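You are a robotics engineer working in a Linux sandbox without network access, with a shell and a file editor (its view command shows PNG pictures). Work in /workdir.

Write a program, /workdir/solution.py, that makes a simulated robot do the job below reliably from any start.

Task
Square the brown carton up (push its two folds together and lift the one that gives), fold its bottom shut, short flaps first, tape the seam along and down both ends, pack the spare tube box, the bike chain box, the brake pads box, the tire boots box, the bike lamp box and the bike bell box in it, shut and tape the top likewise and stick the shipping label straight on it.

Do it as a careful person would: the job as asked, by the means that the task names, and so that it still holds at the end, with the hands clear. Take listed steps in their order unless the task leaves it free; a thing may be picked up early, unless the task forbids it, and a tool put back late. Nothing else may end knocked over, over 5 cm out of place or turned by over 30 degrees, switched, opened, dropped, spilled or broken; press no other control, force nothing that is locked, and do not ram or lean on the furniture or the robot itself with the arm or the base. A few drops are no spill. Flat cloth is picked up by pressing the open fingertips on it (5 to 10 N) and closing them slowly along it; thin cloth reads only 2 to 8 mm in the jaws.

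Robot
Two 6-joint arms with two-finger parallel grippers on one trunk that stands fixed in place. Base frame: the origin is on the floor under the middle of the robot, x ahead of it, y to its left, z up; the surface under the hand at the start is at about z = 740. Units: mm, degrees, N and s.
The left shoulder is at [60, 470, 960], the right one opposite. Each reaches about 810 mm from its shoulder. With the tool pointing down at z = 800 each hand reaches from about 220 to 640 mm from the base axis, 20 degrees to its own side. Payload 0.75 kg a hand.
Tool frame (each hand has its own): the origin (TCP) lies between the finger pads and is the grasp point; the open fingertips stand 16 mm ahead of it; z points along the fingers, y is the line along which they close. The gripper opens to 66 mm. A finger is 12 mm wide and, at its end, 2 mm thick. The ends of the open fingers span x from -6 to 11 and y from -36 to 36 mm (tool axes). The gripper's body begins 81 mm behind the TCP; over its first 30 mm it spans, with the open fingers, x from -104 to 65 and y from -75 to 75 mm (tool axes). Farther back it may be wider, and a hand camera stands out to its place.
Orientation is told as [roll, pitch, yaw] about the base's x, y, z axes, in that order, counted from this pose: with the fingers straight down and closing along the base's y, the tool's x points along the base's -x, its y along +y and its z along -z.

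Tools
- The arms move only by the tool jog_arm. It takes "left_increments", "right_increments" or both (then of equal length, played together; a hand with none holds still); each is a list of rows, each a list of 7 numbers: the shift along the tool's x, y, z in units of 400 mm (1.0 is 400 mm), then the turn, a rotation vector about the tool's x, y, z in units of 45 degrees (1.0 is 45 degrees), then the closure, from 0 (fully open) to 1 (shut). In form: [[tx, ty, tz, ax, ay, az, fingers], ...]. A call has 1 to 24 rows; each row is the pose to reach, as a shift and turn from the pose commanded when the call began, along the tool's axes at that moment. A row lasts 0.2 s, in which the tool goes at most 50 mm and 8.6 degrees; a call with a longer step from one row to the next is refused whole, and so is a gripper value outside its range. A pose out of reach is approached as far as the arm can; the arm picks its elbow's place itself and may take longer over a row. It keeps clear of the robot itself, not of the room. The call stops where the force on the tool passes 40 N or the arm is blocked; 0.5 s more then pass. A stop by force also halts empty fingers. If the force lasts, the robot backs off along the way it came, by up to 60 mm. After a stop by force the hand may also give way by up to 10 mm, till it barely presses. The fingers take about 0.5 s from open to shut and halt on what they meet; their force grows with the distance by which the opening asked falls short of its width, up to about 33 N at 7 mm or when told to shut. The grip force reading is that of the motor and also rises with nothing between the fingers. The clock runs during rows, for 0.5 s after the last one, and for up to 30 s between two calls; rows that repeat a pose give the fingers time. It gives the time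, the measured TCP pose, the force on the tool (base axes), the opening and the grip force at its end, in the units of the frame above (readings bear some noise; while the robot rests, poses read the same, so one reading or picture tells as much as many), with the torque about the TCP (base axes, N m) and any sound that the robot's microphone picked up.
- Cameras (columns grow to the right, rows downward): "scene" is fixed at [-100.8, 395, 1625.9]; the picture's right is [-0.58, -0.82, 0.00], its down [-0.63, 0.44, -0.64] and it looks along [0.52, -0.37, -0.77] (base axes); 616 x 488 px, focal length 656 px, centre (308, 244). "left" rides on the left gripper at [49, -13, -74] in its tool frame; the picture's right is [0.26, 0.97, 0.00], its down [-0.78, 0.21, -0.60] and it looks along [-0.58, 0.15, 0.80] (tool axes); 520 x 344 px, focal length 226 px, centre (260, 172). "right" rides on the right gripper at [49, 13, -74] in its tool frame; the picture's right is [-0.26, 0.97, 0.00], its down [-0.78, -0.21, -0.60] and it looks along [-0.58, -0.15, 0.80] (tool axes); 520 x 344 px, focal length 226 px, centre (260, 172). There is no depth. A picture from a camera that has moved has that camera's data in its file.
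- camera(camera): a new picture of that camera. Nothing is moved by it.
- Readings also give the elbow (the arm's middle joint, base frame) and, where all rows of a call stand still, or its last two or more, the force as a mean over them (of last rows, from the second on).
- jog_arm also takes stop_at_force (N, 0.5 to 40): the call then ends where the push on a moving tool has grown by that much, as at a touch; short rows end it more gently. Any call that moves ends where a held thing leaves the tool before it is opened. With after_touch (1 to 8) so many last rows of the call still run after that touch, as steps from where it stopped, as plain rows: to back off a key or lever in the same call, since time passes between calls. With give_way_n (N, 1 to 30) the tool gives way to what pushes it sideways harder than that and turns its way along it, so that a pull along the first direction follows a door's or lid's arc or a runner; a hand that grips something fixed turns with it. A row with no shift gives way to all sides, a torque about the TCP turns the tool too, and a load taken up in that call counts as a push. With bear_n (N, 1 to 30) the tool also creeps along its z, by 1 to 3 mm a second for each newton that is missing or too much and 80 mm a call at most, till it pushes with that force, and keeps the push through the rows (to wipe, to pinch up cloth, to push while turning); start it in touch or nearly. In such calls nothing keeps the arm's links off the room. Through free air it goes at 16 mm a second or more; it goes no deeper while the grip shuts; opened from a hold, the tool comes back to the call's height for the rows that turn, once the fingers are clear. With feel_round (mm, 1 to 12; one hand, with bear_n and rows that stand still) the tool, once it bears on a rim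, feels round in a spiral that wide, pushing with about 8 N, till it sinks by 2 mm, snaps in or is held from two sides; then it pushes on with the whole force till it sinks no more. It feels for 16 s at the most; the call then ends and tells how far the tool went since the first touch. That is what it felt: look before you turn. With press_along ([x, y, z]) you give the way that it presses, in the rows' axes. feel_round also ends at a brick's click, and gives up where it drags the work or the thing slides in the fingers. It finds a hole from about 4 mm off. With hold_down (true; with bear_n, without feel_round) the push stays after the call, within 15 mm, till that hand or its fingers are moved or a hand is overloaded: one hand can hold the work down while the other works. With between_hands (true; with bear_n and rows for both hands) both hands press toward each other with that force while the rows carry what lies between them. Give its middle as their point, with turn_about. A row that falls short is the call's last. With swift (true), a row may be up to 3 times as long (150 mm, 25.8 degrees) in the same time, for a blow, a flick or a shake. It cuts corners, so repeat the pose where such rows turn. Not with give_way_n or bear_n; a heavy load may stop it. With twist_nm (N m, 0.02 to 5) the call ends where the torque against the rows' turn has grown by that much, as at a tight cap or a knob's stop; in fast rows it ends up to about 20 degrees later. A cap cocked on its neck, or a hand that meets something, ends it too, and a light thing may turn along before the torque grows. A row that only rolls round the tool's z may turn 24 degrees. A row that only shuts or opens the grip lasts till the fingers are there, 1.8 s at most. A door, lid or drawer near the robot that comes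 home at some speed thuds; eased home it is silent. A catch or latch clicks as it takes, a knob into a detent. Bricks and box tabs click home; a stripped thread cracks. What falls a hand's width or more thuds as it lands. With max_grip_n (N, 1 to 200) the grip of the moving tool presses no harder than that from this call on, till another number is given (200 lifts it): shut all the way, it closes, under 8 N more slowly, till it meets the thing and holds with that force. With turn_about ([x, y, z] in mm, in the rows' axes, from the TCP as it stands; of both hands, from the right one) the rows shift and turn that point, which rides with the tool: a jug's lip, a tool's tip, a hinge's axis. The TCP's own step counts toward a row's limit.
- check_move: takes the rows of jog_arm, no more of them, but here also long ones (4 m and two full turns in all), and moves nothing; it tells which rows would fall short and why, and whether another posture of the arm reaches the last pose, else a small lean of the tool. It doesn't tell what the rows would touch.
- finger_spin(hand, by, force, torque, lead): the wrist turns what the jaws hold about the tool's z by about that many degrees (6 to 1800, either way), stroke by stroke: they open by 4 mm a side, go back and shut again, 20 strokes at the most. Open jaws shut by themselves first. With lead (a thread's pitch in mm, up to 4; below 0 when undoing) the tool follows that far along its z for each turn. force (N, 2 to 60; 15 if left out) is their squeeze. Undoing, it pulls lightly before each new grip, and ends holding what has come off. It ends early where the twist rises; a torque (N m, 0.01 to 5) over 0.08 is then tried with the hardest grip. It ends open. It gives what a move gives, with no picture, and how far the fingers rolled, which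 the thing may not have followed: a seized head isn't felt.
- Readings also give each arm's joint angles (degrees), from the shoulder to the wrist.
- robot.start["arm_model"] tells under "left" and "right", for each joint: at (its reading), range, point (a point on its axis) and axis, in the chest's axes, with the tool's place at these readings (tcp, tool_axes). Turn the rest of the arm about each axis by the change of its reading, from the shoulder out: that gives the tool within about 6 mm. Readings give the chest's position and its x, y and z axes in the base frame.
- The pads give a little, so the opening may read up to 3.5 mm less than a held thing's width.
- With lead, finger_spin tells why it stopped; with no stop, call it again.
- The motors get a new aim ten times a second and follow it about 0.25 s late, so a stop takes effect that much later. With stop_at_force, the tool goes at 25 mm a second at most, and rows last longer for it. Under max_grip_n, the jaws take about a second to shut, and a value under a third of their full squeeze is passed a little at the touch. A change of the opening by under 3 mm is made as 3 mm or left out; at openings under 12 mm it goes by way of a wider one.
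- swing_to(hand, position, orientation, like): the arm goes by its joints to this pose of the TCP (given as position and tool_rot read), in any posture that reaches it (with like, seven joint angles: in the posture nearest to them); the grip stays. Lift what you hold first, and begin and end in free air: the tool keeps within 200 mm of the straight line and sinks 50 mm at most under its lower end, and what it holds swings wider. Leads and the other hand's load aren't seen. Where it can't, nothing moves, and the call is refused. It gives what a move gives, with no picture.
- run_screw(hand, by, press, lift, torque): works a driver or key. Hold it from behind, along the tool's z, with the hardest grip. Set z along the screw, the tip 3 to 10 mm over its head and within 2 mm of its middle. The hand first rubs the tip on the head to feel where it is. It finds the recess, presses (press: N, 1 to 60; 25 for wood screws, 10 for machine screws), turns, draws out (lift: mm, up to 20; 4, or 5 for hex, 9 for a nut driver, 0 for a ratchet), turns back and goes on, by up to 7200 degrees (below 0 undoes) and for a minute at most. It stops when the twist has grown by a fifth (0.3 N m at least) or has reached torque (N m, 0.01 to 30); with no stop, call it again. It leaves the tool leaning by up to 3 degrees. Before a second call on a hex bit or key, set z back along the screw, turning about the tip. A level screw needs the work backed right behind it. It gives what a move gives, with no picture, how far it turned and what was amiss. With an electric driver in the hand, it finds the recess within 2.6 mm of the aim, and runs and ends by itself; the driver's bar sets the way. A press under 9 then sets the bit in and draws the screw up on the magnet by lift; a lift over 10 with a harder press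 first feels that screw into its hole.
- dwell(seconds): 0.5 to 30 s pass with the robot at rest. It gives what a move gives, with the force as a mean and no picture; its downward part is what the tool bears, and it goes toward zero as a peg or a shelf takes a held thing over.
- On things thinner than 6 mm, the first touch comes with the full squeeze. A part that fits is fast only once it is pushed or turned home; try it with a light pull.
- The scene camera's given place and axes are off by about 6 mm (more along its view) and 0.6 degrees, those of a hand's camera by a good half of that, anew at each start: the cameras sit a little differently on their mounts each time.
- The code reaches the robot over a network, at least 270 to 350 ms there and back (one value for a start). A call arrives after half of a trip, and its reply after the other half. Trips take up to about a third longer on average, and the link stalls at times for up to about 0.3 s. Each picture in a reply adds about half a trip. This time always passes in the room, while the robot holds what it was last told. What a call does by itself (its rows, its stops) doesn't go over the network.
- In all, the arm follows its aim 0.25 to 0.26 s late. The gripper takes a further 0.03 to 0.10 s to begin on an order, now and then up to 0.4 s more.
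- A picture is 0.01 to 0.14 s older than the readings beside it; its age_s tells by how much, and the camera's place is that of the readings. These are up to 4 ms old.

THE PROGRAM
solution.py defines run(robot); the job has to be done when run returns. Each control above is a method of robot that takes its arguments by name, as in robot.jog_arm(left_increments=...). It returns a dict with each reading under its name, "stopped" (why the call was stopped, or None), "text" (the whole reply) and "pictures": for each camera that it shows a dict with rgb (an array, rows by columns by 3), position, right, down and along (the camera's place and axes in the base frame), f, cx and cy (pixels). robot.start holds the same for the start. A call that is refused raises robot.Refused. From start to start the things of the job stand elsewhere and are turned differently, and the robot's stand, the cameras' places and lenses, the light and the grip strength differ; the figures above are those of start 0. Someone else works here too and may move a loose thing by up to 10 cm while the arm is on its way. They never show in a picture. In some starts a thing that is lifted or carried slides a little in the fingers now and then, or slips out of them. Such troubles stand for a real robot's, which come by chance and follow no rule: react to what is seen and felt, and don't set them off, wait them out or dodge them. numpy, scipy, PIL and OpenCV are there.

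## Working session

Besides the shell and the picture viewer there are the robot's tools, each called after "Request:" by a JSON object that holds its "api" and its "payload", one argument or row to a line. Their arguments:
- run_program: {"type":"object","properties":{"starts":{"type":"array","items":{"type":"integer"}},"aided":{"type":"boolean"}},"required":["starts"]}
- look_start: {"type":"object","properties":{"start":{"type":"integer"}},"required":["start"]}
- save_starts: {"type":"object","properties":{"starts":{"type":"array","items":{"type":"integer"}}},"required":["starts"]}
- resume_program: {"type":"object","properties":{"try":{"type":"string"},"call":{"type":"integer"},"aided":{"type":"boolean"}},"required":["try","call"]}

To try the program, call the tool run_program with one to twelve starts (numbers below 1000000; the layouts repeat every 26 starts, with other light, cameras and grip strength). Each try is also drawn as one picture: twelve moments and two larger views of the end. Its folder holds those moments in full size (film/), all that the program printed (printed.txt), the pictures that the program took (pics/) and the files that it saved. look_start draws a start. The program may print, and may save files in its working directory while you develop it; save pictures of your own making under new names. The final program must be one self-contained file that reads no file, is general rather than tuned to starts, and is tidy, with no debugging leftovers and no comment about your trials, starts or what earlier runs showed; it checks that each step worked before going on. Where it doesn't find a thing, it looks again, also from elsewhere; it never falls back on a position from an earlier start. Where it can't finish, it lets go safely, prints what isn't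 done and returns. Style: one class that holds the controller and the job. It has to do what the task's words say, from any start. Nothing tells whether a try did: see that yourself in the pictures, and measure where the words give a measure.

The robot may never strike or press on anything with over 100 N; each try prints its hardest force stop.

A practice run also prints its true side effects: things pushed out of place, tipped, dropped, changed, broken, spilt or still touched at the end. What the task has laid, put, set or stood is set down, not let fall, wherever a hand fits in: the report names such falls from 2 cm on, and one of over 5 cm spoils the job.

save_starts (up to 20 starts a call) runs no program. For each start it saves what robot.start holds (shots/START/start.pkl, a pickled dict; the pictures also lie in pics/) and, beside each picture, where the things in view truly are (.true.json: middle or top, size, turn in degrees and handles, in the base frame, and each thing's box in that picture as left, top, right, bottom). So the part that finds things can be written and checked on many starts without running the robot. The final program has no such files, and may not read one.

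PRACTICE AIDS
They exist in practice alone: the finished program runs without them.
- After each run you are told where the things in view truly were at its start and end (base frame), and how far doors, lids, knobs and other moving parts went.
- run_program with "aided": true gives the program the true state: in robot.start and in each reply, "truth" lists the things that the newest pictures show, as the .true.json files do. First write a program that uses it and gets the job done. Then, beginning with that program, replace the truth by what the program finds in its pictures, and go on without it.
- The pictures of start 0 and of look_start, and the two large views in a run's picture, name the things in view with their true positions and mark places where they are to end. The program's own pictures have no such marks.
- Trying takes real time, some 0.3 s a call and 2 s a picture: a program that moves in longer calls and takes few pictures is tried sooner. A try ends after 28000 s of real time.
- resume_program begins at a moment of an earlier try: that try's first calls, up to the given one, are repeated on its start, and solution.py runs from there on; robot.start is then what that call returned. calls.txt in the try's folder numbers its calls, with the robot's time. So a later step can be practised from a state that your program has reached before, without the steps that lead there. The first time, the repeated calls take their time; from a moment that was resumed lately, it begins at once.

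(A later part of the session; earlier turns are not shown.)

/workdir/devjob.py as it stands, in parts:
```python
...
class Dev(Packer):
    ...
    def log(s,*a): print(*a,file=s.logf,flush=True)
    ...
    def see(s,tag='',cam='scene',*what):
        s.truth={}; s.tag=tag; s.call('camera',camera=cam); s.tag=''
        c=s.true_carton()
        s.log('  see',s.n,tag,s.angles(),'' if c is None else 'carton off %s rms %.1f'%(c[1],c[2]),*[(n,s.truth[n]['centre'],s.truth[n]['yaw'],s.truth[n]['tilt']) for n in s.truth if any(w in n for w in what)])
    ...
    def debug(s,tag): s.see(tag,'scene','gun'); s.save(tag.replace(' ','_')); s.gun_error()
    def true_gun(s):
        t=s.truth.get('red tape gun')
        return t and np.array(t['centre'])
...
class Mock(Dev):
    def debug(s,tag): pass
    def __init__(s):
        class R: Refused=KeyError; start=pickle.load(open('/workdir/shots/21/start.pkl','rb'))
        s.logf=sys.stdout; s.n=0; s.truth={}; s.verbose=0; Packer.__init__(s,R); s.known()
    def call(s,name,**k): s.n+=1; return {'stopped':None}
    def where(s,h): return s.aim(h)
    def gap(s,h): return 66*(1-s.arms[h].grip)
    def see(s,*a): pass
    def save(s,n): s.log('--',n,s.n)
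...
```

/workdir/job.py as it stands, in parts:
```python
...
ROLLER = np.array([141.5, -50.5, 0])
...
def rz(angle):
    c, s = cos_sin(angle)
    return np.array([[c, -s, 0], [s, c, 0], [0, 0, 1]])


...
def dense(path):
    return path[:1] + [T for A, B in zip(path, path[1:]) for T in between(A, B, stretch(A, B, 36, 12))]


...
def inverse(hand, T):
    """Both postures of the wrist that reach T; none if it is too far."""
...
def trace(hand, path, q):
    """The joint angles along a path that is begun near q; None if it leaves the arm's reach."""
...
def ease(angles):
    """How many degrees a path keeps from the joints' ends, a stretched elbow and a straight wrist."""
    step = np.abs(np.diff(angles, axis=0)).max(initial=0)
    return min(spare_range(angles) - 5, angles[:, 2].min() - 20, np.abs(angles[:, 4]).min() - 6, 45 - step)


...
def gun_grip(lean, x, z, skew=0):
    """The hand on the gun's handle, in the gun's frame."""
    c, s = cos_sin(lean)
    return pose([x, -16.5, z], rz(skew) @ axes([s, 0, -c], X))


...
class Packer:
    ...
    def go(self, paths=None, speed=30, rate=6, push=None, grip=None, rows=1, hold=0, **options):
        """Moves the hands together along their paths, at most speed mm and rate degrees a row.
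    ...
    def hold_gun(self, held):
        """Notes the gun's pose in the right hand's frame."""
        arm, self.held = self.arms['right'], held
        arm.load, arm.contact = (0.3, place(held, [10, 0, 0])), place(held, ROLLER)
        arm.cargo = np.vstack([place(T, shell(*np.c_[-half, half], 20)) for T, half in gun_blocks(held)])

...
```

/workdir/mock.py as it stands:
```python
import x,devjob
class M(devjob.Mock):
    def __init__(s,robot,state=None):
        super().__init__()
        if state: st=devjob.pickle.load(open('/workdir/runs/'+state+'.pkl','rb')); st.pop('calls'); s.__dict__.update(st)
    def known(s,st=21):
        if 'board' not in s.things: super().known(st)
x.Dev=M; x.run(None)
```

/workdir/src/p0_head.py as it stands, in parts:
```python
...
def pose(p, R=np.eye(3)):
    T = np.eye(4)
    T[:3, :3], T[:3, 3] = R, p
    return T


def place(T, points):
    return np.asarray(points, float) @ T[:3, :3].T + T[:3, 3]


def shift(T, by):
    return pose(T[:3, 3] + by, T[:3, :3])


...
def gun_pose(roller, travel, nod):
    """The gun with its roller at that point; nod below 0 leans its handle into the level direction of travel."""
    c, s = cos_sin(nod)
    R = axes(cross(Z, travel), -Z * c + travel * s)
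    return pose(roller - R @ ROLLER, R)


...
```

View /workdir/v/a.png

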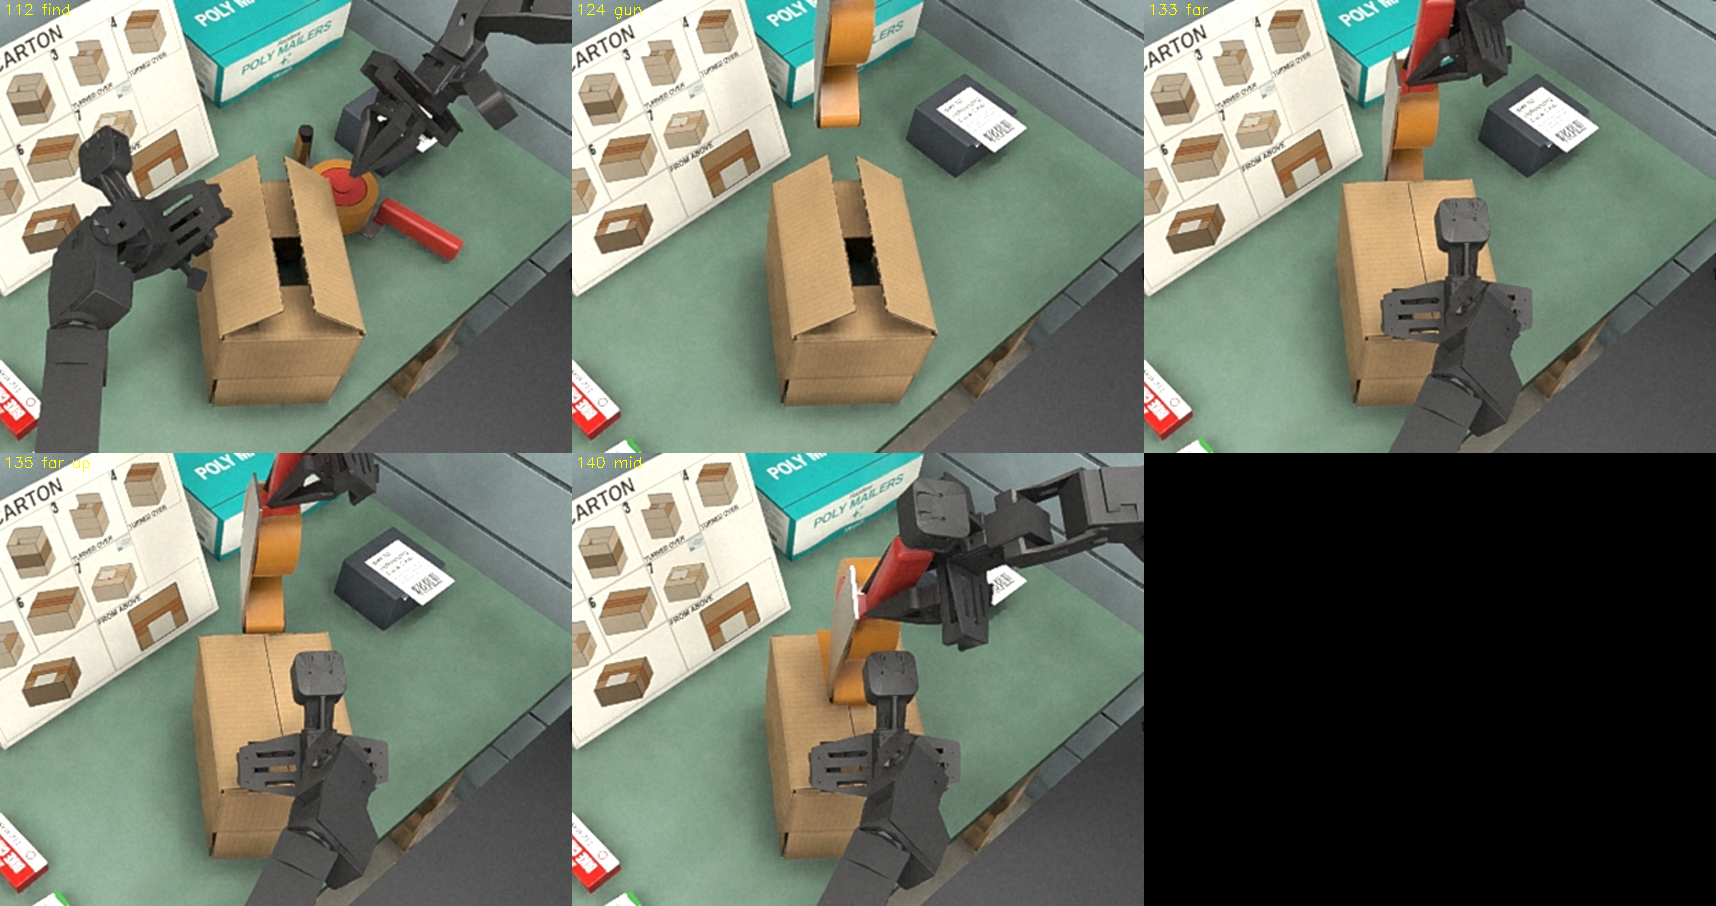

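```bash
cd /workdir; cat > x.py <<'E'
from devjob import *
def run(robot):
    d=Dev(robot,'047_start21/far'); s=d
    top=shift(d.carton,1.5*Z); along=top[:3,1]; end=130
    hand=lambda y,z,nod: gun_pose(place(top,[0,y,z]),along,nod)@inv(s.held)
    def roll(marks,forward,down,speed=5):
        s.go({'right':[hand(*m) for m in marks]},speed,3,push={'right':forward*along-down*Z})
        d.log('      ',marks[-1],forward,'roller at',place(inv(top)@s.where('right')@s.held,ROLLER))
    for nod,F in ((-5,6),(10,3),(10,6),(25,3),(25,6)):
        roll([(-end-8,-55,nod)],0,0); roll([(-end,-55,nod)],0,0,2); roll([(-end,-55,nod)],F,0); roll([(-end,-12,nod)],F,-1)
        d.debug('n%d_F%d'%(nod,F))
        if any('rip' in x for x in d.sounds): break
        roll([(-end-8,-12,nod)],0,0)
E
```

```text
(no output)
```

Request:
{"api": "resume_program", "payload": {
  "try": "runs/047_start21",
  "call": 133,
  "aided": true
}}

```text
start 21: the program ran to its end; ended at 367 s after 30 calls; force stops 0; side effects: bs carton back bottom is still touched; bs carton front bottom is still touched; bs gun is still touched; picture: runs/048_start21/film.png
truly, at the start (base frame, mm): brown carton middle [405.0, 35.0, 742.0], turned -90.0 degrees; spare tube box middle [535.0, 345.0, 760.0], turned -4.0 degrees; brown carton inside top [360.0, 35.0, 823.0], turned -90.0 degrees; bike chain box middle [525.0, 240.0, 752.0], turned 3.0 degrees; brake pads box middle [410.0, 350.0, 751.0], turned 5.0 degrees; tire boots box middle [405.0, 245.0, 751.0], turned -6.0 degrees; bike lamp box middle [305.0, 345.0, 757.0], turned -86.0 degrees; bike bell box middle [305.0, 240.0, 759.0], turned -95.0 degrees; shipping label middle [490.0, -500.0, 815.0], turned -90.0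 degrees; brown carton back bottom flap middle [314.0, -125.0, 751.0], turned to 0.0 degrees (shut 90.0, open 0.0); brown carton back wall middle [405.0, -125.0, 751.0], turned to 178.0 degrees (shut 90.0, open 0.0); brown carton front bottom flap middle [314.0, 35.0, 742.0], turned to 0.0 degrees (shut 90.0, open 0.0); brown carton left bottom flap middle [318.0, 70.0, 748.0], turned to 0.0 degrees (shut 90.0, open 0.0); brown carton back top flap middle [496.0, -125.0, 751.0], turned to 0.0 degrees (shut 90.0, open 0.0); brown carton left wall middle [405.0, 70.0, 748.0], turned to 2.0 degrees (shut 90.0, open 0.0); brown carton front top flap middle [496.0, 35.0, 742.0], turned to 0.0 degrees (shut 90.0, open 0.0)
truly, at the end (base frame, mm): spare tube box middle [535.0, 345.0, 760.0], turned -4.0 degrees; brown carton inside top [393.0, -92.0, 916.0], turned -36.0 degrees; bike chain box middle [525.0, 240.0, 752.0], turned 3.0 degrees; brake pads box middle [410.0, 350.0, 751.0], turned 5.0 degrees; tire boots box middle [405.0, 246.0, 751.0], turned -5.0 degrees; bike lamp box middle [305.0, 345.0, 757.0], turned -86.0 degrees; bike bell box middle [305.0, 240.0, 759.0], turned -95.0 degrees; shipping label middle [490.0, -500.0, 815.0], turned -90.0 degrees; brown carton left bottom flap middle [333.0, -48.0, 911.0], turned to 100.1 degrees (shut 90.0, open 0.0); brown carton left wall middle [301.0, -24.0, 871.0], turned to 88.5 degrees (shut 90.0, open 0.0); red tape gun middle [598.0, -225.0, 1005.0], turned 137.0 degrees; brown carton front bottom flap middle [369.0, -125.0, 922.0], turned to 90.6 degrees (shut 90.0, open 0.0); brown carton back bottom flap middle [421.0, -61.0, 922.0], turned to 90.6 degrees (shut 90.0, open 0.0); brown carton back wall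 middle [445.0, -28.0, 871.0], turned to 91.5 degrees (shut 90.0, open 0.0); brown carton left top flap middle [301.0, -24.0, 784.0], turned to -0.0 degrees (shut 90.0, open 0.0); brown carton right bottom flap middle [457.0, -138.0, 912.0], turned to 99.4 degrees (shut 90.0, open 0.0)
truly, parts that move: brown carton back bottom flap turns from 90 (shut) to 0 (open) degrees: 0 at the start, -1.4 to 90.6 on the way, 90.6 at the end; brown carton back wall turns from 90 (shut) to 0 (open) degrees: 178 at the start, 91.3 to 178 on the way, 91.5 at the end; brown carton front bottom flap turns from 90 (shut) to 0 (open) degrees: 0 at the start, 0 to 90.6 on the way, 90.6 at the end; brown carton left bottom flap turns from 90 (shut) to 0 (open) degrees: 0 at the start, 0 to 100.7 on the way, 100.1 at the end; brown carton back top flap turns from 90 (shut) to 0 (open) degrees: 0 at the start, 0 to 1.2 on the way, 1.2 at the end; brown carton left wall turns from 90 (shut) to 0 (open) degrees: 2 at the start, 2 to 88.7 on the way, 88.5 at the end; brown carton front top flap turns from 90 (shut) to 0 (open) degrees: 0 at the start, 0 to 1.6 on the way, 1.6 at the end; brown carton right wall turns from 90 (shut) to 0 (open) degrees: 87.5 at the start, 87.5 to 88.7 on the way, 88.6 at the end
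```

```bash
cd /workdir; ./last.sh 3 1.1 200,0,616,330
```

```text
runs/048_start21
resumed 047_start21/far
#134 r[530 -172 1048]e[-2 0 0]F[1 0 0]g22
       (-138, -55, -5) 0 roller at [  -1.6 -135.4  -54.9]
#135 r[527 -168 1044]e[2 0 -4]F[14 8 -1]g22
       (-130, -55, -5) 0 roller at [  -0.9 -130.5  -58.7]
#136 r[521 -164 1043]e[-4 4 -4]F[17 6 -2]g22
       (-130, -55, -5) 6 roller at [  -0.6 -123.3  -59.2]
#137 r[520 -160 1086]e[-5 7 -5]F[4 -2 -10]g22
       (-130, -12, -5) 6 roller at [   0.9 -120.9  -16.4]
  see 138 n-5_F6 kbf=90 kw=91 fbf=90 lbf=100 ltf=0 lw=88 rbf=99 carton off [0.3 0.6 0.3 0.8] rms 0.6 ('red tape gun', [538.0, -176.0, 1044.0], -28.0, 91)
SAVED n-5_F6 call 138
   gun centre off (gun axes) [  7.3   3.8 -17.5]
#139 r[531 -173 1089]e[0 -1 -2]F[-8 -4 -6]g22
       (-138, -12, -5) 0 roller at [  -2.7 -136.8  -13.6]
#140 r[567 -200 1035]e[-1 -1 -2]F[-13 -4 -9]g22
       (-138, -55, 10) 0 roller at [  -2.3 -137.6  -57. ]
#141 r[562 -196 1031]e[1 -1 -5]F[18 5 -2]g22
       (-130, -55, 10) 0 roller at [  -1.7 -130.2  -59.9]
#142 r[562 -196 1031]e[1 -1 -5]F[13 2 -4]g22
       (-130, -55, 10) 3 roller at [  -1.7 -130.2  -59.9]
#143 r[562 -194 1075]e[0 1 -5]F[-2 -3 -10]g22
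       (-130, -12, 10) 3 roller at [  -0.8 -129.5  -16.6]
  see 144 n10_F3 kbf=90 kw=91 fbf=90 lbf=100 ltf=0 lw=88 rbf=99 carton off [0.3 0.6 0.3 0.8] rms 0.6 ('red tape gun', [568.0, -202.0, 1027.0], 138.0, 91)
SAVED n10_F3 call 144
   gun centre off (gun axes) [  9.3   1.8 -16.9]
#145 r[568 -202 1079]e[0 -2 -1]F[-14 -4 -9]g22
       (-138, -12, 10) 0 roller at [  -2.9 -139.6  -13. ]
#146 r[570 -201 1033]e[2 -2 -3]F[10 4 0]g22
       (-138, -55, 10) 0 roller at [  -0.3 -140.1  -58.3]
#147 r[563 -195 1031]e[1 0 -6]F[18 6 -2]g22
       (-130, -55, 10) 0 roller at [  -0.1 -129.8  -60.4]
#148 r[560 -190 1032]e[-2 5 -5]F[17 2 -2]g22
       (-130, -55, 10) 6 roller at [   1.9 -124.7  -59.7]
#149 r[558 -188 1069]e[-4 7 -10]F[4 -2 -10]g22
       (-130, -12, 10) 6 roller at [  -0.1 -121.5  -21.6]
  see 150 n10_F6 kbf=90 kw=91 fbf=90 lbf=100 ltf=0 lw=88 rbf=99 carton off [0.3 0.6 0.3 0.8] rms 0.6 ('red tape gun', [565.0, -197.0, 1021.0], 134.0, 91)
SAVED n10_F6 call 150
   gun centre off (gun axes) [  9.2   3.2 -17.2]
#151 r[568 -203 1079]e[-1 -3 -1]F[-15 -5 -9]g22
       (-138, -12, 10) 0 roller at [  -3.4 -138.   -12.2]
#152 r[601 -226 1015]e[-1 -1 0]F[-18 -2 -8]g22
       (-138, -55, 25) 0 roller at [  -2.  -139.3  -55.5]
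#153 r[597 -221 1009]e[2 -1 -5]F[21 5 -2]g22
       (-130, -55, 25) 0 roller at [  -1.5 -133.1  -60.6]
#154 r[596 -221 1009]e[1 -1 -5]F[24 2 -2]g22
       (-130, -55, 25) 3 roller at [  -1.5 -132.2  -60.7]
#155 r[595 -220 1055]e[0 0 -2]F[-13 -5 -10]g22
       (-130, -12, 25) 3 roller at [  -0.8 -131.2  -14.6]
  see 156 n25_F3 kbf=90 kw=91 fbf=90 lbf=100 ltf=0 lw=88 rbf=99 carton off [0.3 0.6 0.3 0.8] rms 0.6 ('red tape gun', [591.0, -219.0, 1008.0], 139.0, 91)
SAVED n25_F3 call 156
   gun centre off (gun axes) [  8.4  -0.2 -17.8]
#157 r[602 -229 1056]e[1 -4 -1]F[-19 -4 -10]g22
       (-138, -12, 25) 0 roller at [  -3.6 -141.2  -12.9]
#158 r[604 -229 1012]e[2 -4 -3]F[19 3 -2]g22
       (-138, -55, 25) 0 roller at [  -1.8 -142.3  -58. ]
#159 r[596 -220 1007]e[1 0 -7]F[21 5 -2]g22
       (-130, -55, 25) 0 roller at [  -1.6 -130.4  -61.6]
#160 r[594 -215 1009]e[-1 5 -5]F[18 0 -3]g22
       (-130, -55, 25) 6 roller at [   1.8 -126.4  -60. ]
#161 r[591 -211 1059]e[-4 9 2]F[-15 -7 -10]g22
       (-130, -12, 25) 6 roller at [   2.1 -122.3  -10.5]
  see 162 n25_F6 kbf=90 kw=91 fbf=90 lbf=100 ltf=0 lw=88 rbf=99 carton off [0.3 0.6 0.3 0.8] rms 0.6 ('red tape gun', [590.0, -212.0, 1008.0], 137.0, 92)
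SAVED n25_F6 call 162
   gun centre off (gun axes) [ 10.2   4.9 -18.3]
#163 r[601 -226 1056]e[-1 -2 -1]F[-19 -4 -10]g22
       (-138, -12, 25) 0 roller at [  -2.  -138.1  -12.6]
```

```bash
cd /workdir; python3 - <<'P'
import pickle,glob,cv2,numpy as np
fs=['runs/047_start21/shot_133_scene.pkl']+sorted(glob.glob('runs/048_start21/shot_*.pkl'))[::2]
ims=[cv2.resize(pickle.load(open(f,'rb'))['pic']['rgb'][0:200,330:560,::-1],None,fx=1.9,fy=1.9,interpolation=cv2.INTER_CUBIC) for f in fs]
cv2.imwrite('v/a.png',np.hstack(ims))
P
ls runs/048_start21 runs/048_start21/film | head -40
```

```text
runs/048_start21:
calls.txt
film
film.png
log.txt
n-5_F6.pkl
n10_F3.pkl
n10_F6.pkl
n25_F3.pkl
n25_F6.pkl
pics
printed.txt
shot_138_scene.pkl
shot_144_scene.pkl
shot_150_scene.pkl
shot_156_scene.pkl
shot_162_scene.pkl
solution.py

runs/048_start21/film:
00_209s.png
01_221s.png
02_234s.png
03_270s.png
04_287s.png
05_304s.png
06_325s.png
07_335s.png
08_345s.png
09_356s.png
10_366s.png
11_367s.png
```

View /workdir/v/a.png

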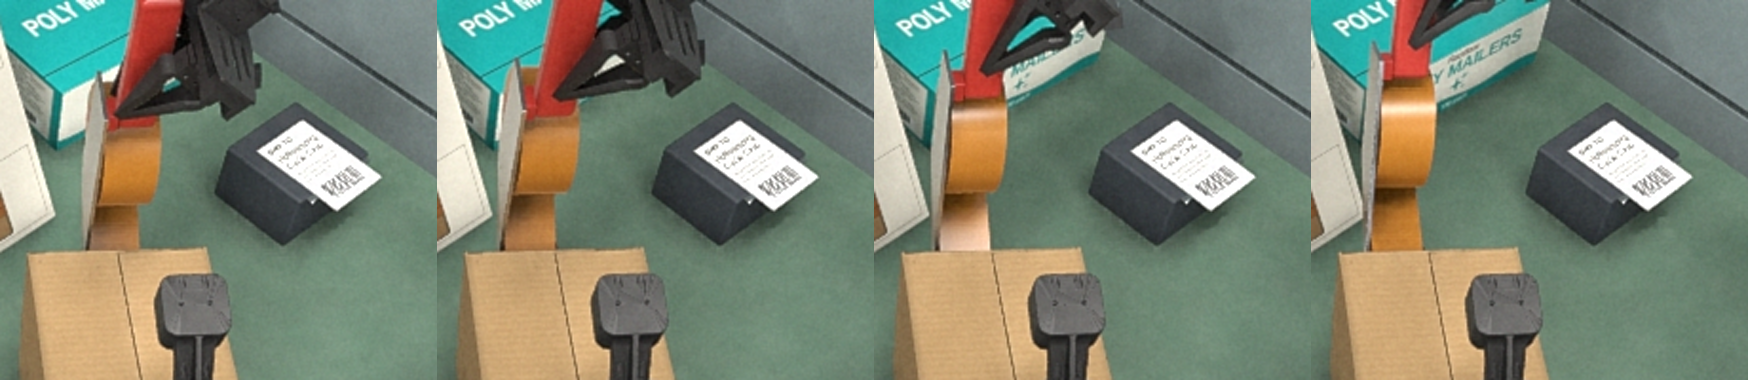

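```bash
cd /workdir; grep -E '^(12[0-9]|13[0-7]) ' runs/048_start21/calls.txt | tr '\n' ';'; ls runs/047_start21/film; python3 ortho.py; python3 - <<'P'
import cv2,numpy as np
a=cv2.imread('/workdir/v/a.png'); h,w=a.shape[:2]; print(a.shape)
top=np.hstack([a[:h//3,:w//2],a[2*h//3:,w//2:]]); 
fs=[cv2.imread('/workdir/runs/048_start21/film/'+n) for n in ('05_304s.png','06_325s.png','07_335s.png')]; print(fs[0].shape)
b=np.hstack(fs); b=cv2.resize(b,(top.shape[1],int(b.shape[0]*top.shape[1]/b.shape[1])))
cv2.imwrite('/workdir/v/a.png',np.vstack([top,b]))
P
```

```text
120 296.5 s swing_to;121 298.0 s swing_to;122 299.9 s swing_to;123 301.8 s swing_to;124 302.1 s camera;125 303.6 s jog_arm;126 305.3 s swing_to;127 306.9 s swing_to;128 310.0 s jog_arm;129 311.4 s jog_arm;130 313.6 s jog_arm;131 315.8 s jog_arm;132 316.8 s jog_arm;133 317.2 s camera;134 319.0 s jog_arm;135 320.6 s jog_arm;136 321.7 s jog_arm;137 324.3 s jog_arm;00_183s.png
01_193s.png
02_206s.png
03_217s.png
04_228s.png
05_270s.png
06_290s.png
07_302s.png
08_317s.png
09_320s.png
10_332s.png
11_337s.png
(1251, 1822, 3)
(400, 640, 3)
```

View /workdir/v/a.png

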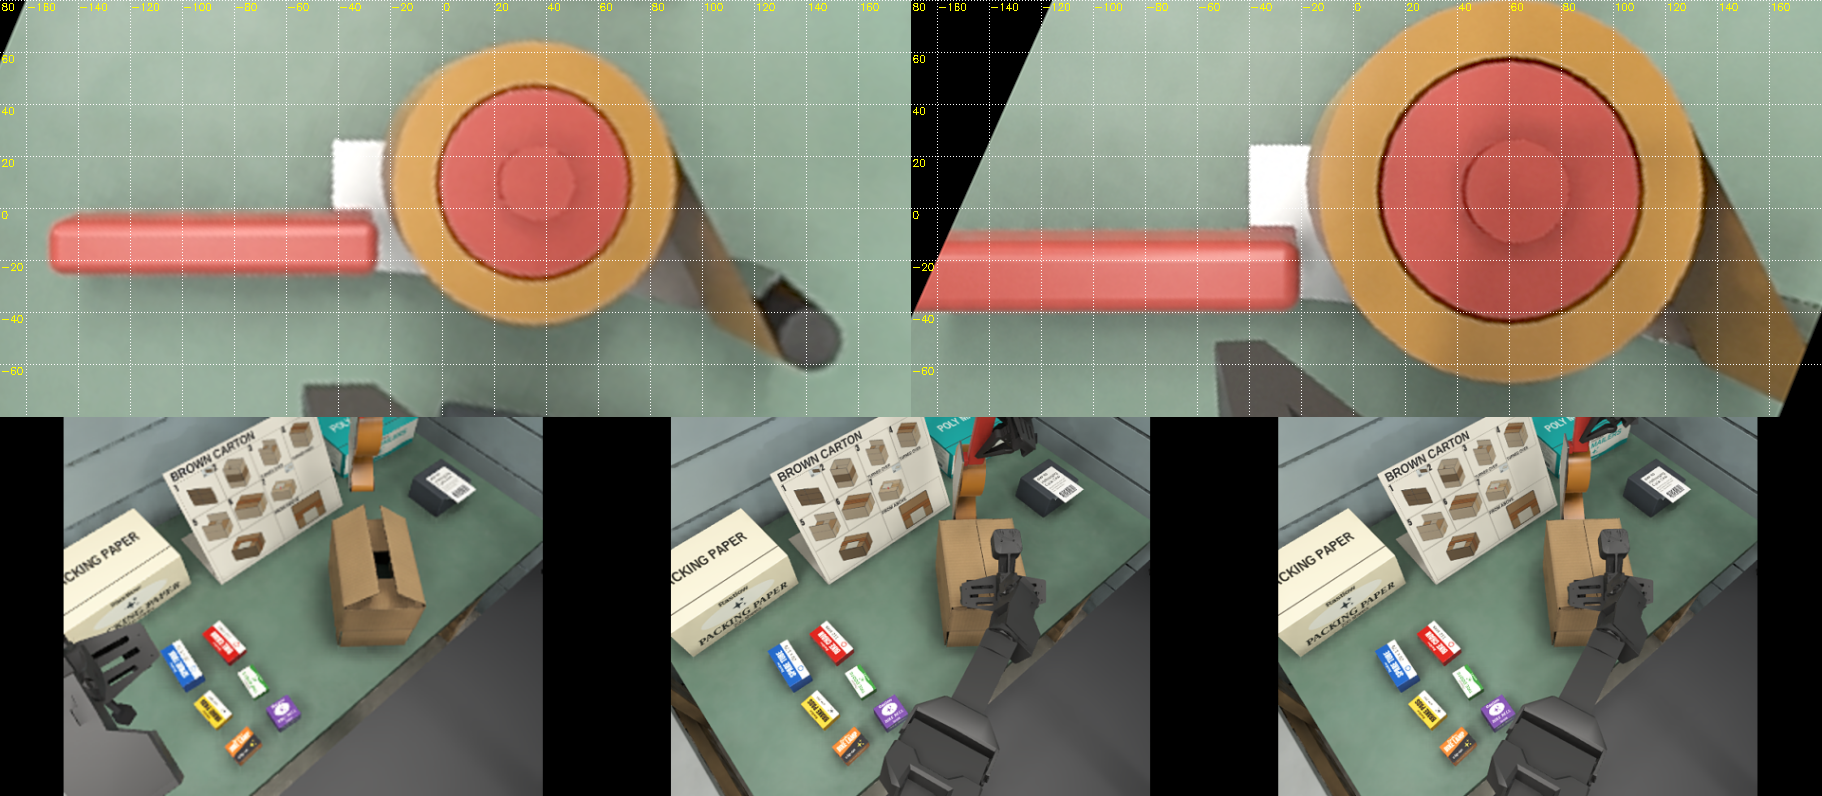

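```bash
cd /workdir; python3 - <<'P'
import cv2,numpy as np
fs=[cv2.resize(cv2.imread('/workdir/runs/'+n)[0:160,280:440],None,fx=2.5,fy=2.5,interpolation=cv2.INTER_CUBIC) for n in ('047_start21/film/07_302s.png','048_start21/film/05_304s.png','047_start21/film/06_290s.png','048_start21/film/04_287s.png')]
cv2.imwrite('/workdir/v/a.png',np.hstack(fs))
P
```

```text
(no output)
```

View /workdir/v/a.png

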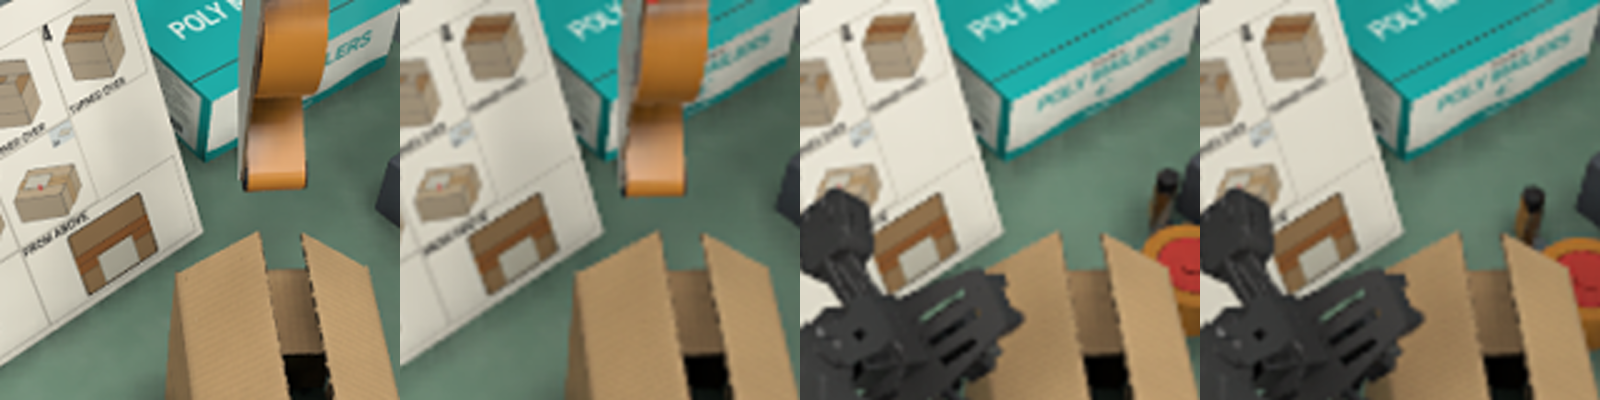

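```bash
cd /workdir
cat > x.py <<'E'
from devjob import *
def run(robot):
    d=Dev(robot,'047_start21/far'); s=d; d.verbose=0
    d.see('','scene','gun'); G=s.where('right')@s.held; e=G[:3,:3].T@(d.true_gun()-G[:3,3]); d.log(e); d.hold_gun(d.held@pose(e))
    top=shift(d.carton,1.5*Z); along=top[:3,1]; end=130
    hand=lambda y,z,nod: gun_pose(place(top,[0,y,z]),along,nod)@inv(s.held)
    def roll(marks,forward,down,speed=5):
        s.go({'right':[hand(*m) for m in marks]},speed,3,push={'right':forward*along-down*Z})
        d.log('      ',marks[-1],forward,'roller at',place(inv(top)@s.where('right')@s.held,ROLLER),d.arms['right'].q.astype(int),d.sounds)
    roll([(-end-10,-40,-5)],0,0)
    for nod,F in ((32,3),(40,3),(48,3),(56,3),(65,3)):
        roll([(-end-10,-55,nod)],0,0); roll([(-end,-55,nod)],0,0,2); roll([(-end,-55,nod)],F,0); roll([(-end,-12,nod)],F,-1)
        d.debug('n%d_F%d'%(nod,F))
        if any('rip' in x for x in d.sounds): break
        roll([(-end-10,-12,nod)],0,0)
E
sed -i 's/^    def see(s,\*a): pass/    def see(s,*a): pass\n    def true_gun(s): return (s.where("right")@s.held)[:3,3]/; s/s.logf=sys.stdout; s.n=0;/s.logf=sys.stdout; s.n=0; s.sounds=[];/' devjob.py; python3 mock.py 2>&1 | tail -n 8
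```

```text
    s.go({'right':[hand(*m) for m in marks]},speed,3,push={'right':forward*along-down*Z})
    ~~~~^^^^^^^^^^^^^^^^^^^^^^^^^^^^^^^^^^^^^^^^^^^^^^^^^^^^^^^^^^^^^^^^^^^^^^^^^^^^^^^^^
  File "/workdir/job.py", line 392, in go
    steps = {h: self.steps(h, p, push.get(h), hold) for h, p in poses.items()}
                ~~~~~~~~~~^^^^^^^^^^^^^^^^^^^^^^^^^
  File "/workdir/job.py", line 405, in steps
    raise RuntimeError(f'the {hand} arm cannot follow its path')
RuntimeError: the right arm cannot follow its path
```

```bash
cd /workdir; python3 mock.py 2>&1 | head -n 20 | cut -c1-150; cat > s_tape.py <<'E'
from job import *
np.set_printoptions(precision=0,suppress=True,linewidth=200)
def track(n0):
    return [(-150,-35,n0),(-130,-35,n0),(-130,0,n0),(-118,12,min(n0,30)),(-60,12,0),(0,12,-20),(60,12,-38),(118,12,-50),(130,0,-50),(130,-80,-50),(135,-80,-22),(160,-60,-22)]
def score(S,H,n0):
    path=dense([gun_pose(place(S,[0,y,z]),S[:3,1],n)@H for y,z,n in track(n0)])
    best=(-99,None)
    for q in inverse('right',path[0]):
        A=trace('right',path,q)
        if A is not None and ease(A)>best[0]: best=(ease(A),A)
    return best
if __name__=='__main__':
  for n0 in (35,50,65):
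    H=gun_grip(45,-40,-4)
    print('n0',n0)
    for c in ((390,-20),(400,-80),(450,-80),(400,-130),(450,-130)):
        print(c,' '.join('%d:%d/%d'%(yaw,score(pose([*c,923],rz(yaw)),H,n0)[0],score(pose([*c,850],rz(yaw)),H,n0)[0]) for yaw in (20,30,40,50,60,70,80)))
E
python3 s_tape.py
```

```text
[0. 0. 0.]
       (-140, -40, -5) 0 roller at [   0. -140.  -40.] [ 27  13  79  17  49 -34] []
       (-140, -55, 32) 0 roller at [  -0. -140.  -55.] [  7  43  46  49  80 -37] []
       (-130, -55, 32) 0 roller at [  -0. -130.  -55.] [  8  40  50  49  78 -38] []
       (-130, -55, 32) 3 roller at [  -0. -130.  -55.] [  8  40  50  49  78 -38] []
       (-130, -12, 32) 3 roller at [  -0. -130.  -12.] [  8  41  41  48  84 -31] []
       (-140, -12, 32) 0 roller at [  -0. -140.  -12.] [  7  44  35  48  86 -30] []
       (-140, -55, 40) 0 roller at [  -0. -140.  -55.] [  4  52  34  54  87 -32] []
       (-130, -55, 40) 0 roller at [  -0. -130.  -55.] [  5  49  40  54  85 -34] []
       (-130, -55, 40) 3 roller at [  -0. -130.  -55.] [  5  49  40  54  85 -34] []
       (-130, -12, 40) 3 roller at [  -0. -130.  -12.] [  5  51  29  54  90 -26] []
Traceback (most recent call last):
  File "/workdir/mock.py", line 8, in <module>
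    x.Dev=M; x.run(None)
             ~~~~~^^^^^^
  File "/workdir/x.py", line 15, in run
    roll([(-end-10,-12,nod)],0,0)
    ~~~~^^^^^^^^^^^^^^^^^^^^^^^^^
  File "/workdir/x.py", line 8, in roll
    s.go({'right':[hand(*m) for m in marks]},speed,3,push={'right':forward*along-down*Z})
n0 35
(390, -20) 20:-99/-99 30:-99/-99 40:-99/-99 50:-99/8 60:-99/1 70:-99/-99 80:-99/-99
(400, -80) 20:-99/-99 30:-99/-99 40:-99/8 50:26/22 60:-99/3 70:-99/-99 80:-99/-99
(450, -80) 20:-99/-99 30:-99/-99 40:-99/7 50:-99/8 60:-99/-99 70:-99/-99 80:-99/-99
(400, -130) 20:-99/-99 30:-99/6 40:26/20 50:27/23 60:-99/6 70:-99/-99 80:-99/-99
(450, -130) 20:-99/-99 30:-99/4 40:25/19 50:-99/9 60:-99/-99 70:-99/-99 80:-99/-99
n0 50
(390, -20) 20:-99/-99 30:-99/-99 40:-99/-99 50:-99/8 60:-99/-99 70:-99/-99 80:-99/-99
(400, -80) 20:-99/-99 30:-99/-99 40:-99/8 50:12/8 60:-99/-99 70:-99/-99 80:-99/-99
(450, -80) 20:-99/-99 30:-99/-99 40:-99/7 50:-99/-99 60:-99/-99 70:-99/-99 80:-99/-99
(400, -130) 20:-99/-99 30:-99/6 40:26/20 50:12/8 60:-99/-99 70:-99/-99 80:-99/-99
(450, -130) 20:-99/-99 30:-99/4 40:17/12 50:-99/-99 60:-99/-99 70:-99/-99 80:-99/-99
n0 65
(390, -20) 20:-99/-99 30:-99/-99 40:-99/-99 50:-99/-6 60:-99/-99 70:-99/-99 80:-99/-99
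(400, -80) 20:-99/-99 30:-99/-99 40:-99/8 50:-4/-12 60:-99/-99 70:-99/-99 80:-99/-99
(450, -80) 20:-99/-99 30:-99/-99 40:-99/-1 50:-99/-99 60:-99/-99 70:-99/-99 80:-99/-99
(400, -130) 20:-99/-99 30:-99/6 40:16/8 50:-99/-99 60:-99/-99 70:-99/-99 80:-99/-99
(450, -130) 20:-99/-99 30:-99/4 40:3/-3 50:-99/-99 60:-99/-99 70:-99/-99 80:-99/-99
```

```bash
cd /workdir; python3 - <<'P'
s=open('x.py').read()
s=s.replace("((32,3),(40,3),(48,3),(56,3),(65,3))","((33,3),(41,3),(46,3))").replace("(-end-10,-55,nod)","(-end-4,-70,nod)").replace("-55,nod","-70,nod").replace("(-end,-12,nod)","(-end,-35,nod)").replace("(-end-10,-12,nod)","(-end-4,-35,nod)")
open('x.py','w').write(s)
P
python3 mock.py 2>&1 | tail -n 3 | cut -c1-150
```

```text
       (-130, -70, 46) 3 roller at [  -0. -130.  -70.] [  3  57  33  58  88 -32] []
       (-130, -35, 46) 3 roller at [  -0. -130.  -35.] [  3  58  24  58  92 -25] []
       (-134, -35, 46) 0 roller at [   0. -134.  -35.] [  3  61  18  58  94 -23] []
```

Request:
{"api": "resume_program", "payload": {
  "try": "runs/047_start21",
  "call": 133,
  "aided": true
}}

```text
start 21: the program ran to its end; ended at 351 s after 21 calls; force stops 0; side effects: bs carton back bottom is still touched; bs carton front bottom is still touched; bs gun is still touched; picture: runs/049_start21/film.png
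truly, at the start (base frame, mm): brown carton middle [405.0, 35.0, 742.0], turned -90.0 degrees; spare tube box middle [535.0, 345.0, 760.0], turned -4.0 degrees; brown carton inside top [360.0, 35.0, 823.0], turned -90.0 degrees; bike chain box middle [525.0, 240.0, 752.0], turned 3.0 degrees; brake pads box middle [410.0, 350.0, 751.0], turned 5.0 degrees; tire boots box middle [405.0, 245.0, 751.0], turned -6.0 degrees; bike lamp box middle [305.0, 345.0, 757.0], turned -86.0 degrees; bike bell box middle [305.0, 240.0, 759.0], turned -95.0 degrees; shipping label middle [490.0, -500.0, 815.0], turned -90.0 degrees; brown carton back bottom flap middle [314.0, -125.0, 751.0], turned to 0.0 degrees (shut 90.0, open 0.0); brown carton back wall middle [405.0, -125.0, 751.0], turned to 178.0 degrees (shut 90.0, open 0.0); brown carton front bottom flap middle [314.0, 35.0, 742.0], turned to 0.0 degrees (shut 90.0, open 0.0); brown carton left bottom flap middle [318.0, 70.0, 748.0], turned to 0.0 degrees (shut 90.0, open 0.0); brown carton back top flap middle [496.0, -125.0, 751.0], turned to 0.0 degrees (shut 90.0, open 0.0); brown carton left wall middle [405.0, 70.0, 748.0], turned to 2.0 degrees (shut 90.0, open 0.0); brown carton front top flap middle [496.0, 35.0, 742.0], turned to 0.0 degrees (shut 90.0, open 0.0)
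truly, at the end (base frame, mm): brown carton middle [345.0, -158.0, 871.0], turned -36.0 degrees; spare tube box middle [535.0, 345.0, 760.0], turned -4.0 degrees; brown carton inside top [393.0, -92.0, 916.0], turned -36.0 degrees; bike chain box middle [525.0, 240.0, 752.0], turned 3.0 degrees; brake pads box middle [410.0, 350.0, 751.0], turned 5.0 degrees; tire boots box middle [405.0, 246.0, 751.0], turned -5.0 degrees; bike lamp box middle [305.0, 345.0, 757.0], turned -86.0 degrees; bike bell box middle [305.0, 240.0, 759.0], turned -95.0 degrees; shipping label middle [490.0, -500.0, 815.0], turned -90.0 degrees; brown carton left bottom flap middle [333.0, -48.0, 911.0], turned to 100.1 degrees (shut 90.0, open 0.0); brown carton left wall middle [301.0, -24.0, 871.0], turned to 88.5 degrees (shut 90.0, open 0.0); red tape gun middle [610.0, -256.0, 951.0], turned 141.0 degrees; brown carton front bottom flap middle [369.0, -125.0, 922.0], turned to 90.6 degrees (shut 90.0, open 0.0); brown carton back bottom flap middle [421.0, -61.0, 922.0], turned to 90.6 degrees (shut 90.0, open 0.0); brown carton back wall middle [445.0, -28.0, 871.0], turned to 91.5 degrees (shut 90.0, open 0.0); brown carton left top flap middle [301.0, -24.0, 784.0], turned to -0.0 degrees (shut 90.0, open 0.0)
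truly, parts that move: brown carton back bottom flap turns from 90 (shut) to 0 (open) degrees: 0 at the start, 0 to 90.6 on the way, 90.6 at the end; brown carton back wall turns from 90 (shut) to 0 (open) degrees: 178 at the start, 91.5 to 178 on the way, 91.5 at the end; brown carton front bottom flap turns from 90 (shut) to 0 (open) degrees: 0 at the start, 0 to 90.6 on the way, 90.6 at the end; brown carton left bottom flap turns from 90 (shut) to 0 (open) degrees: 0 at the start, 0 to 100.1 on the way, 100.1 at the end; brown carton back top flap turns from 90 (shut) to 0 (open) degrees: 0 at the start, 0 to 0 on the way, 0 at the end; brown carton left wall turns from 90 (shut) to 0 (open) degrees: 2 at the start, 2 to 88.5 on the way, 88.5 at the end; brown carton front top flap turns from 90 (shut) to 0 (open) degrees: 0 at the start, 0 to 0 on the way, 0 at the end; brown carton left top flap turns from 90 (shut) to 0 (open) degrees: -0 at the start, -0 to -0 on the way, -0 at the end
```

```bash
cd /workdir; ./last.sh 3 1.1 200,0,616,330 | grep -v SAVED
```

```text
runs/049_start21
resumed 047_start21/far
  see 134  kbf=90 kw=91 fbf=90 lbf=100 ltf=0 lw=88 carton off [-0.2  0.3 -0.   0.8] rms 0.6 ('red tape gun', [540.0, -182.0, 1017.0], -28.0, 91)
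[  8.4   1.8 -16.7]
       (-140, -40, -5) 0 roller at [  -2.4 -138.2  -42.4] [ 26   9  82  17  50 -35] []
       (-134, -70, 33) 0 roller at [  -1.4 -135.5  -70.6] [  5  40  54  50  79 -41] []
       (-130, -70, 33) 0 roller at [  -1.6 -131.7  -74.7] [  6  39  55  50  78 -41] []
       (-130, -70, 33) 3 roller at [  -0.3 -131.1  -76.7] [  6  39  55  50  78 -41] []
       (-130, -35, 33) 3 roller at [  -1.4 -129.9  -41.5] [  6  39  49  50  82 -36] []
  see 141 n33_F3 kbf=90 kw=91 fbf=90 lbf=100 ltf=0 lw=88 carton off [-0.2  0.3 -0.   0.8] rms 0.6 ('red tape gun', [594.0, -243.0, 972.0], 141.0, 91)
   gun centre off (gun axes) [ 0.3 -0.4 -0.6]
       (-134, -35, 33) 0 roller at [  -2.2 -132.7  -34.9] [  5  39  47  49  83 -36] []
       (-134, -70, 41) 0 roller at [  -0.1 -134.1  -69.9] [  3  49  43  55  85 -37] []
       (-130, -70, 41) 0 roller at [  -1.2 -131.6  -74.8] [  3  48  45  55  84 -38] []
       (-130, -70, 41) 3 roller at [  -0.2 -130.2  -77.1] [  3  48  45  55  84 -38] []
       (-130, -35, 41) 3 roller at [  -0.3 -129.3  -39.3] [  3  47  39  55  88 -32] []
  see 147 n41_F3 kbf=90 kw=91 fbf=90 lbf=100 ltf=0 lw=88 carton off [-0.2  0.3 -0.   0.8] rms 0.6 ('red tape gun', [603.0, -249.0, 958.0], 141.0, 91)
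   gun centre off (gun axes) [-0.5 -1.  -0.3]
       (-134, -35, 41) 0 roller at [  -1.3 -131.5  -34.2] [  3  49  36  55  89 -31] []
       (-134, -70, 46) 0 roller at [  -1.1 -135.2  -69.2] [  2  55  35  58  89 -33] []
       (-130, -70, 46) 0 roller at [  -1.  -133.4  -72.7] [  2  54  38  58  88 -34] []
       (-130, -70, 46) 3 roller at [  -0.9 -130.1  -76.6] [  2  54  38  58  88 -34] []
       (-130, -35, 46) 3 roller at [  -0.7 -130.3  -38.6] [  2  54  31  58  92 -28] []
  see 153 n46_F3 kbf=90 kw=91 fbf=90 lbf=100 ltf=0 lw=88 carton off [-0.2  0.3 -0.   0.8] rms 0.6 ('red tape gun', [607.0, -252.0, 947.0], 141.0, 91)
   gun centre off (gun axes) [ 1.4 -1.2 -0.6]
       (-134, -35, 46) 0 roller at [  -0.5 -132.4  -33.8] [  2  56  27  58  93 -27] []
```

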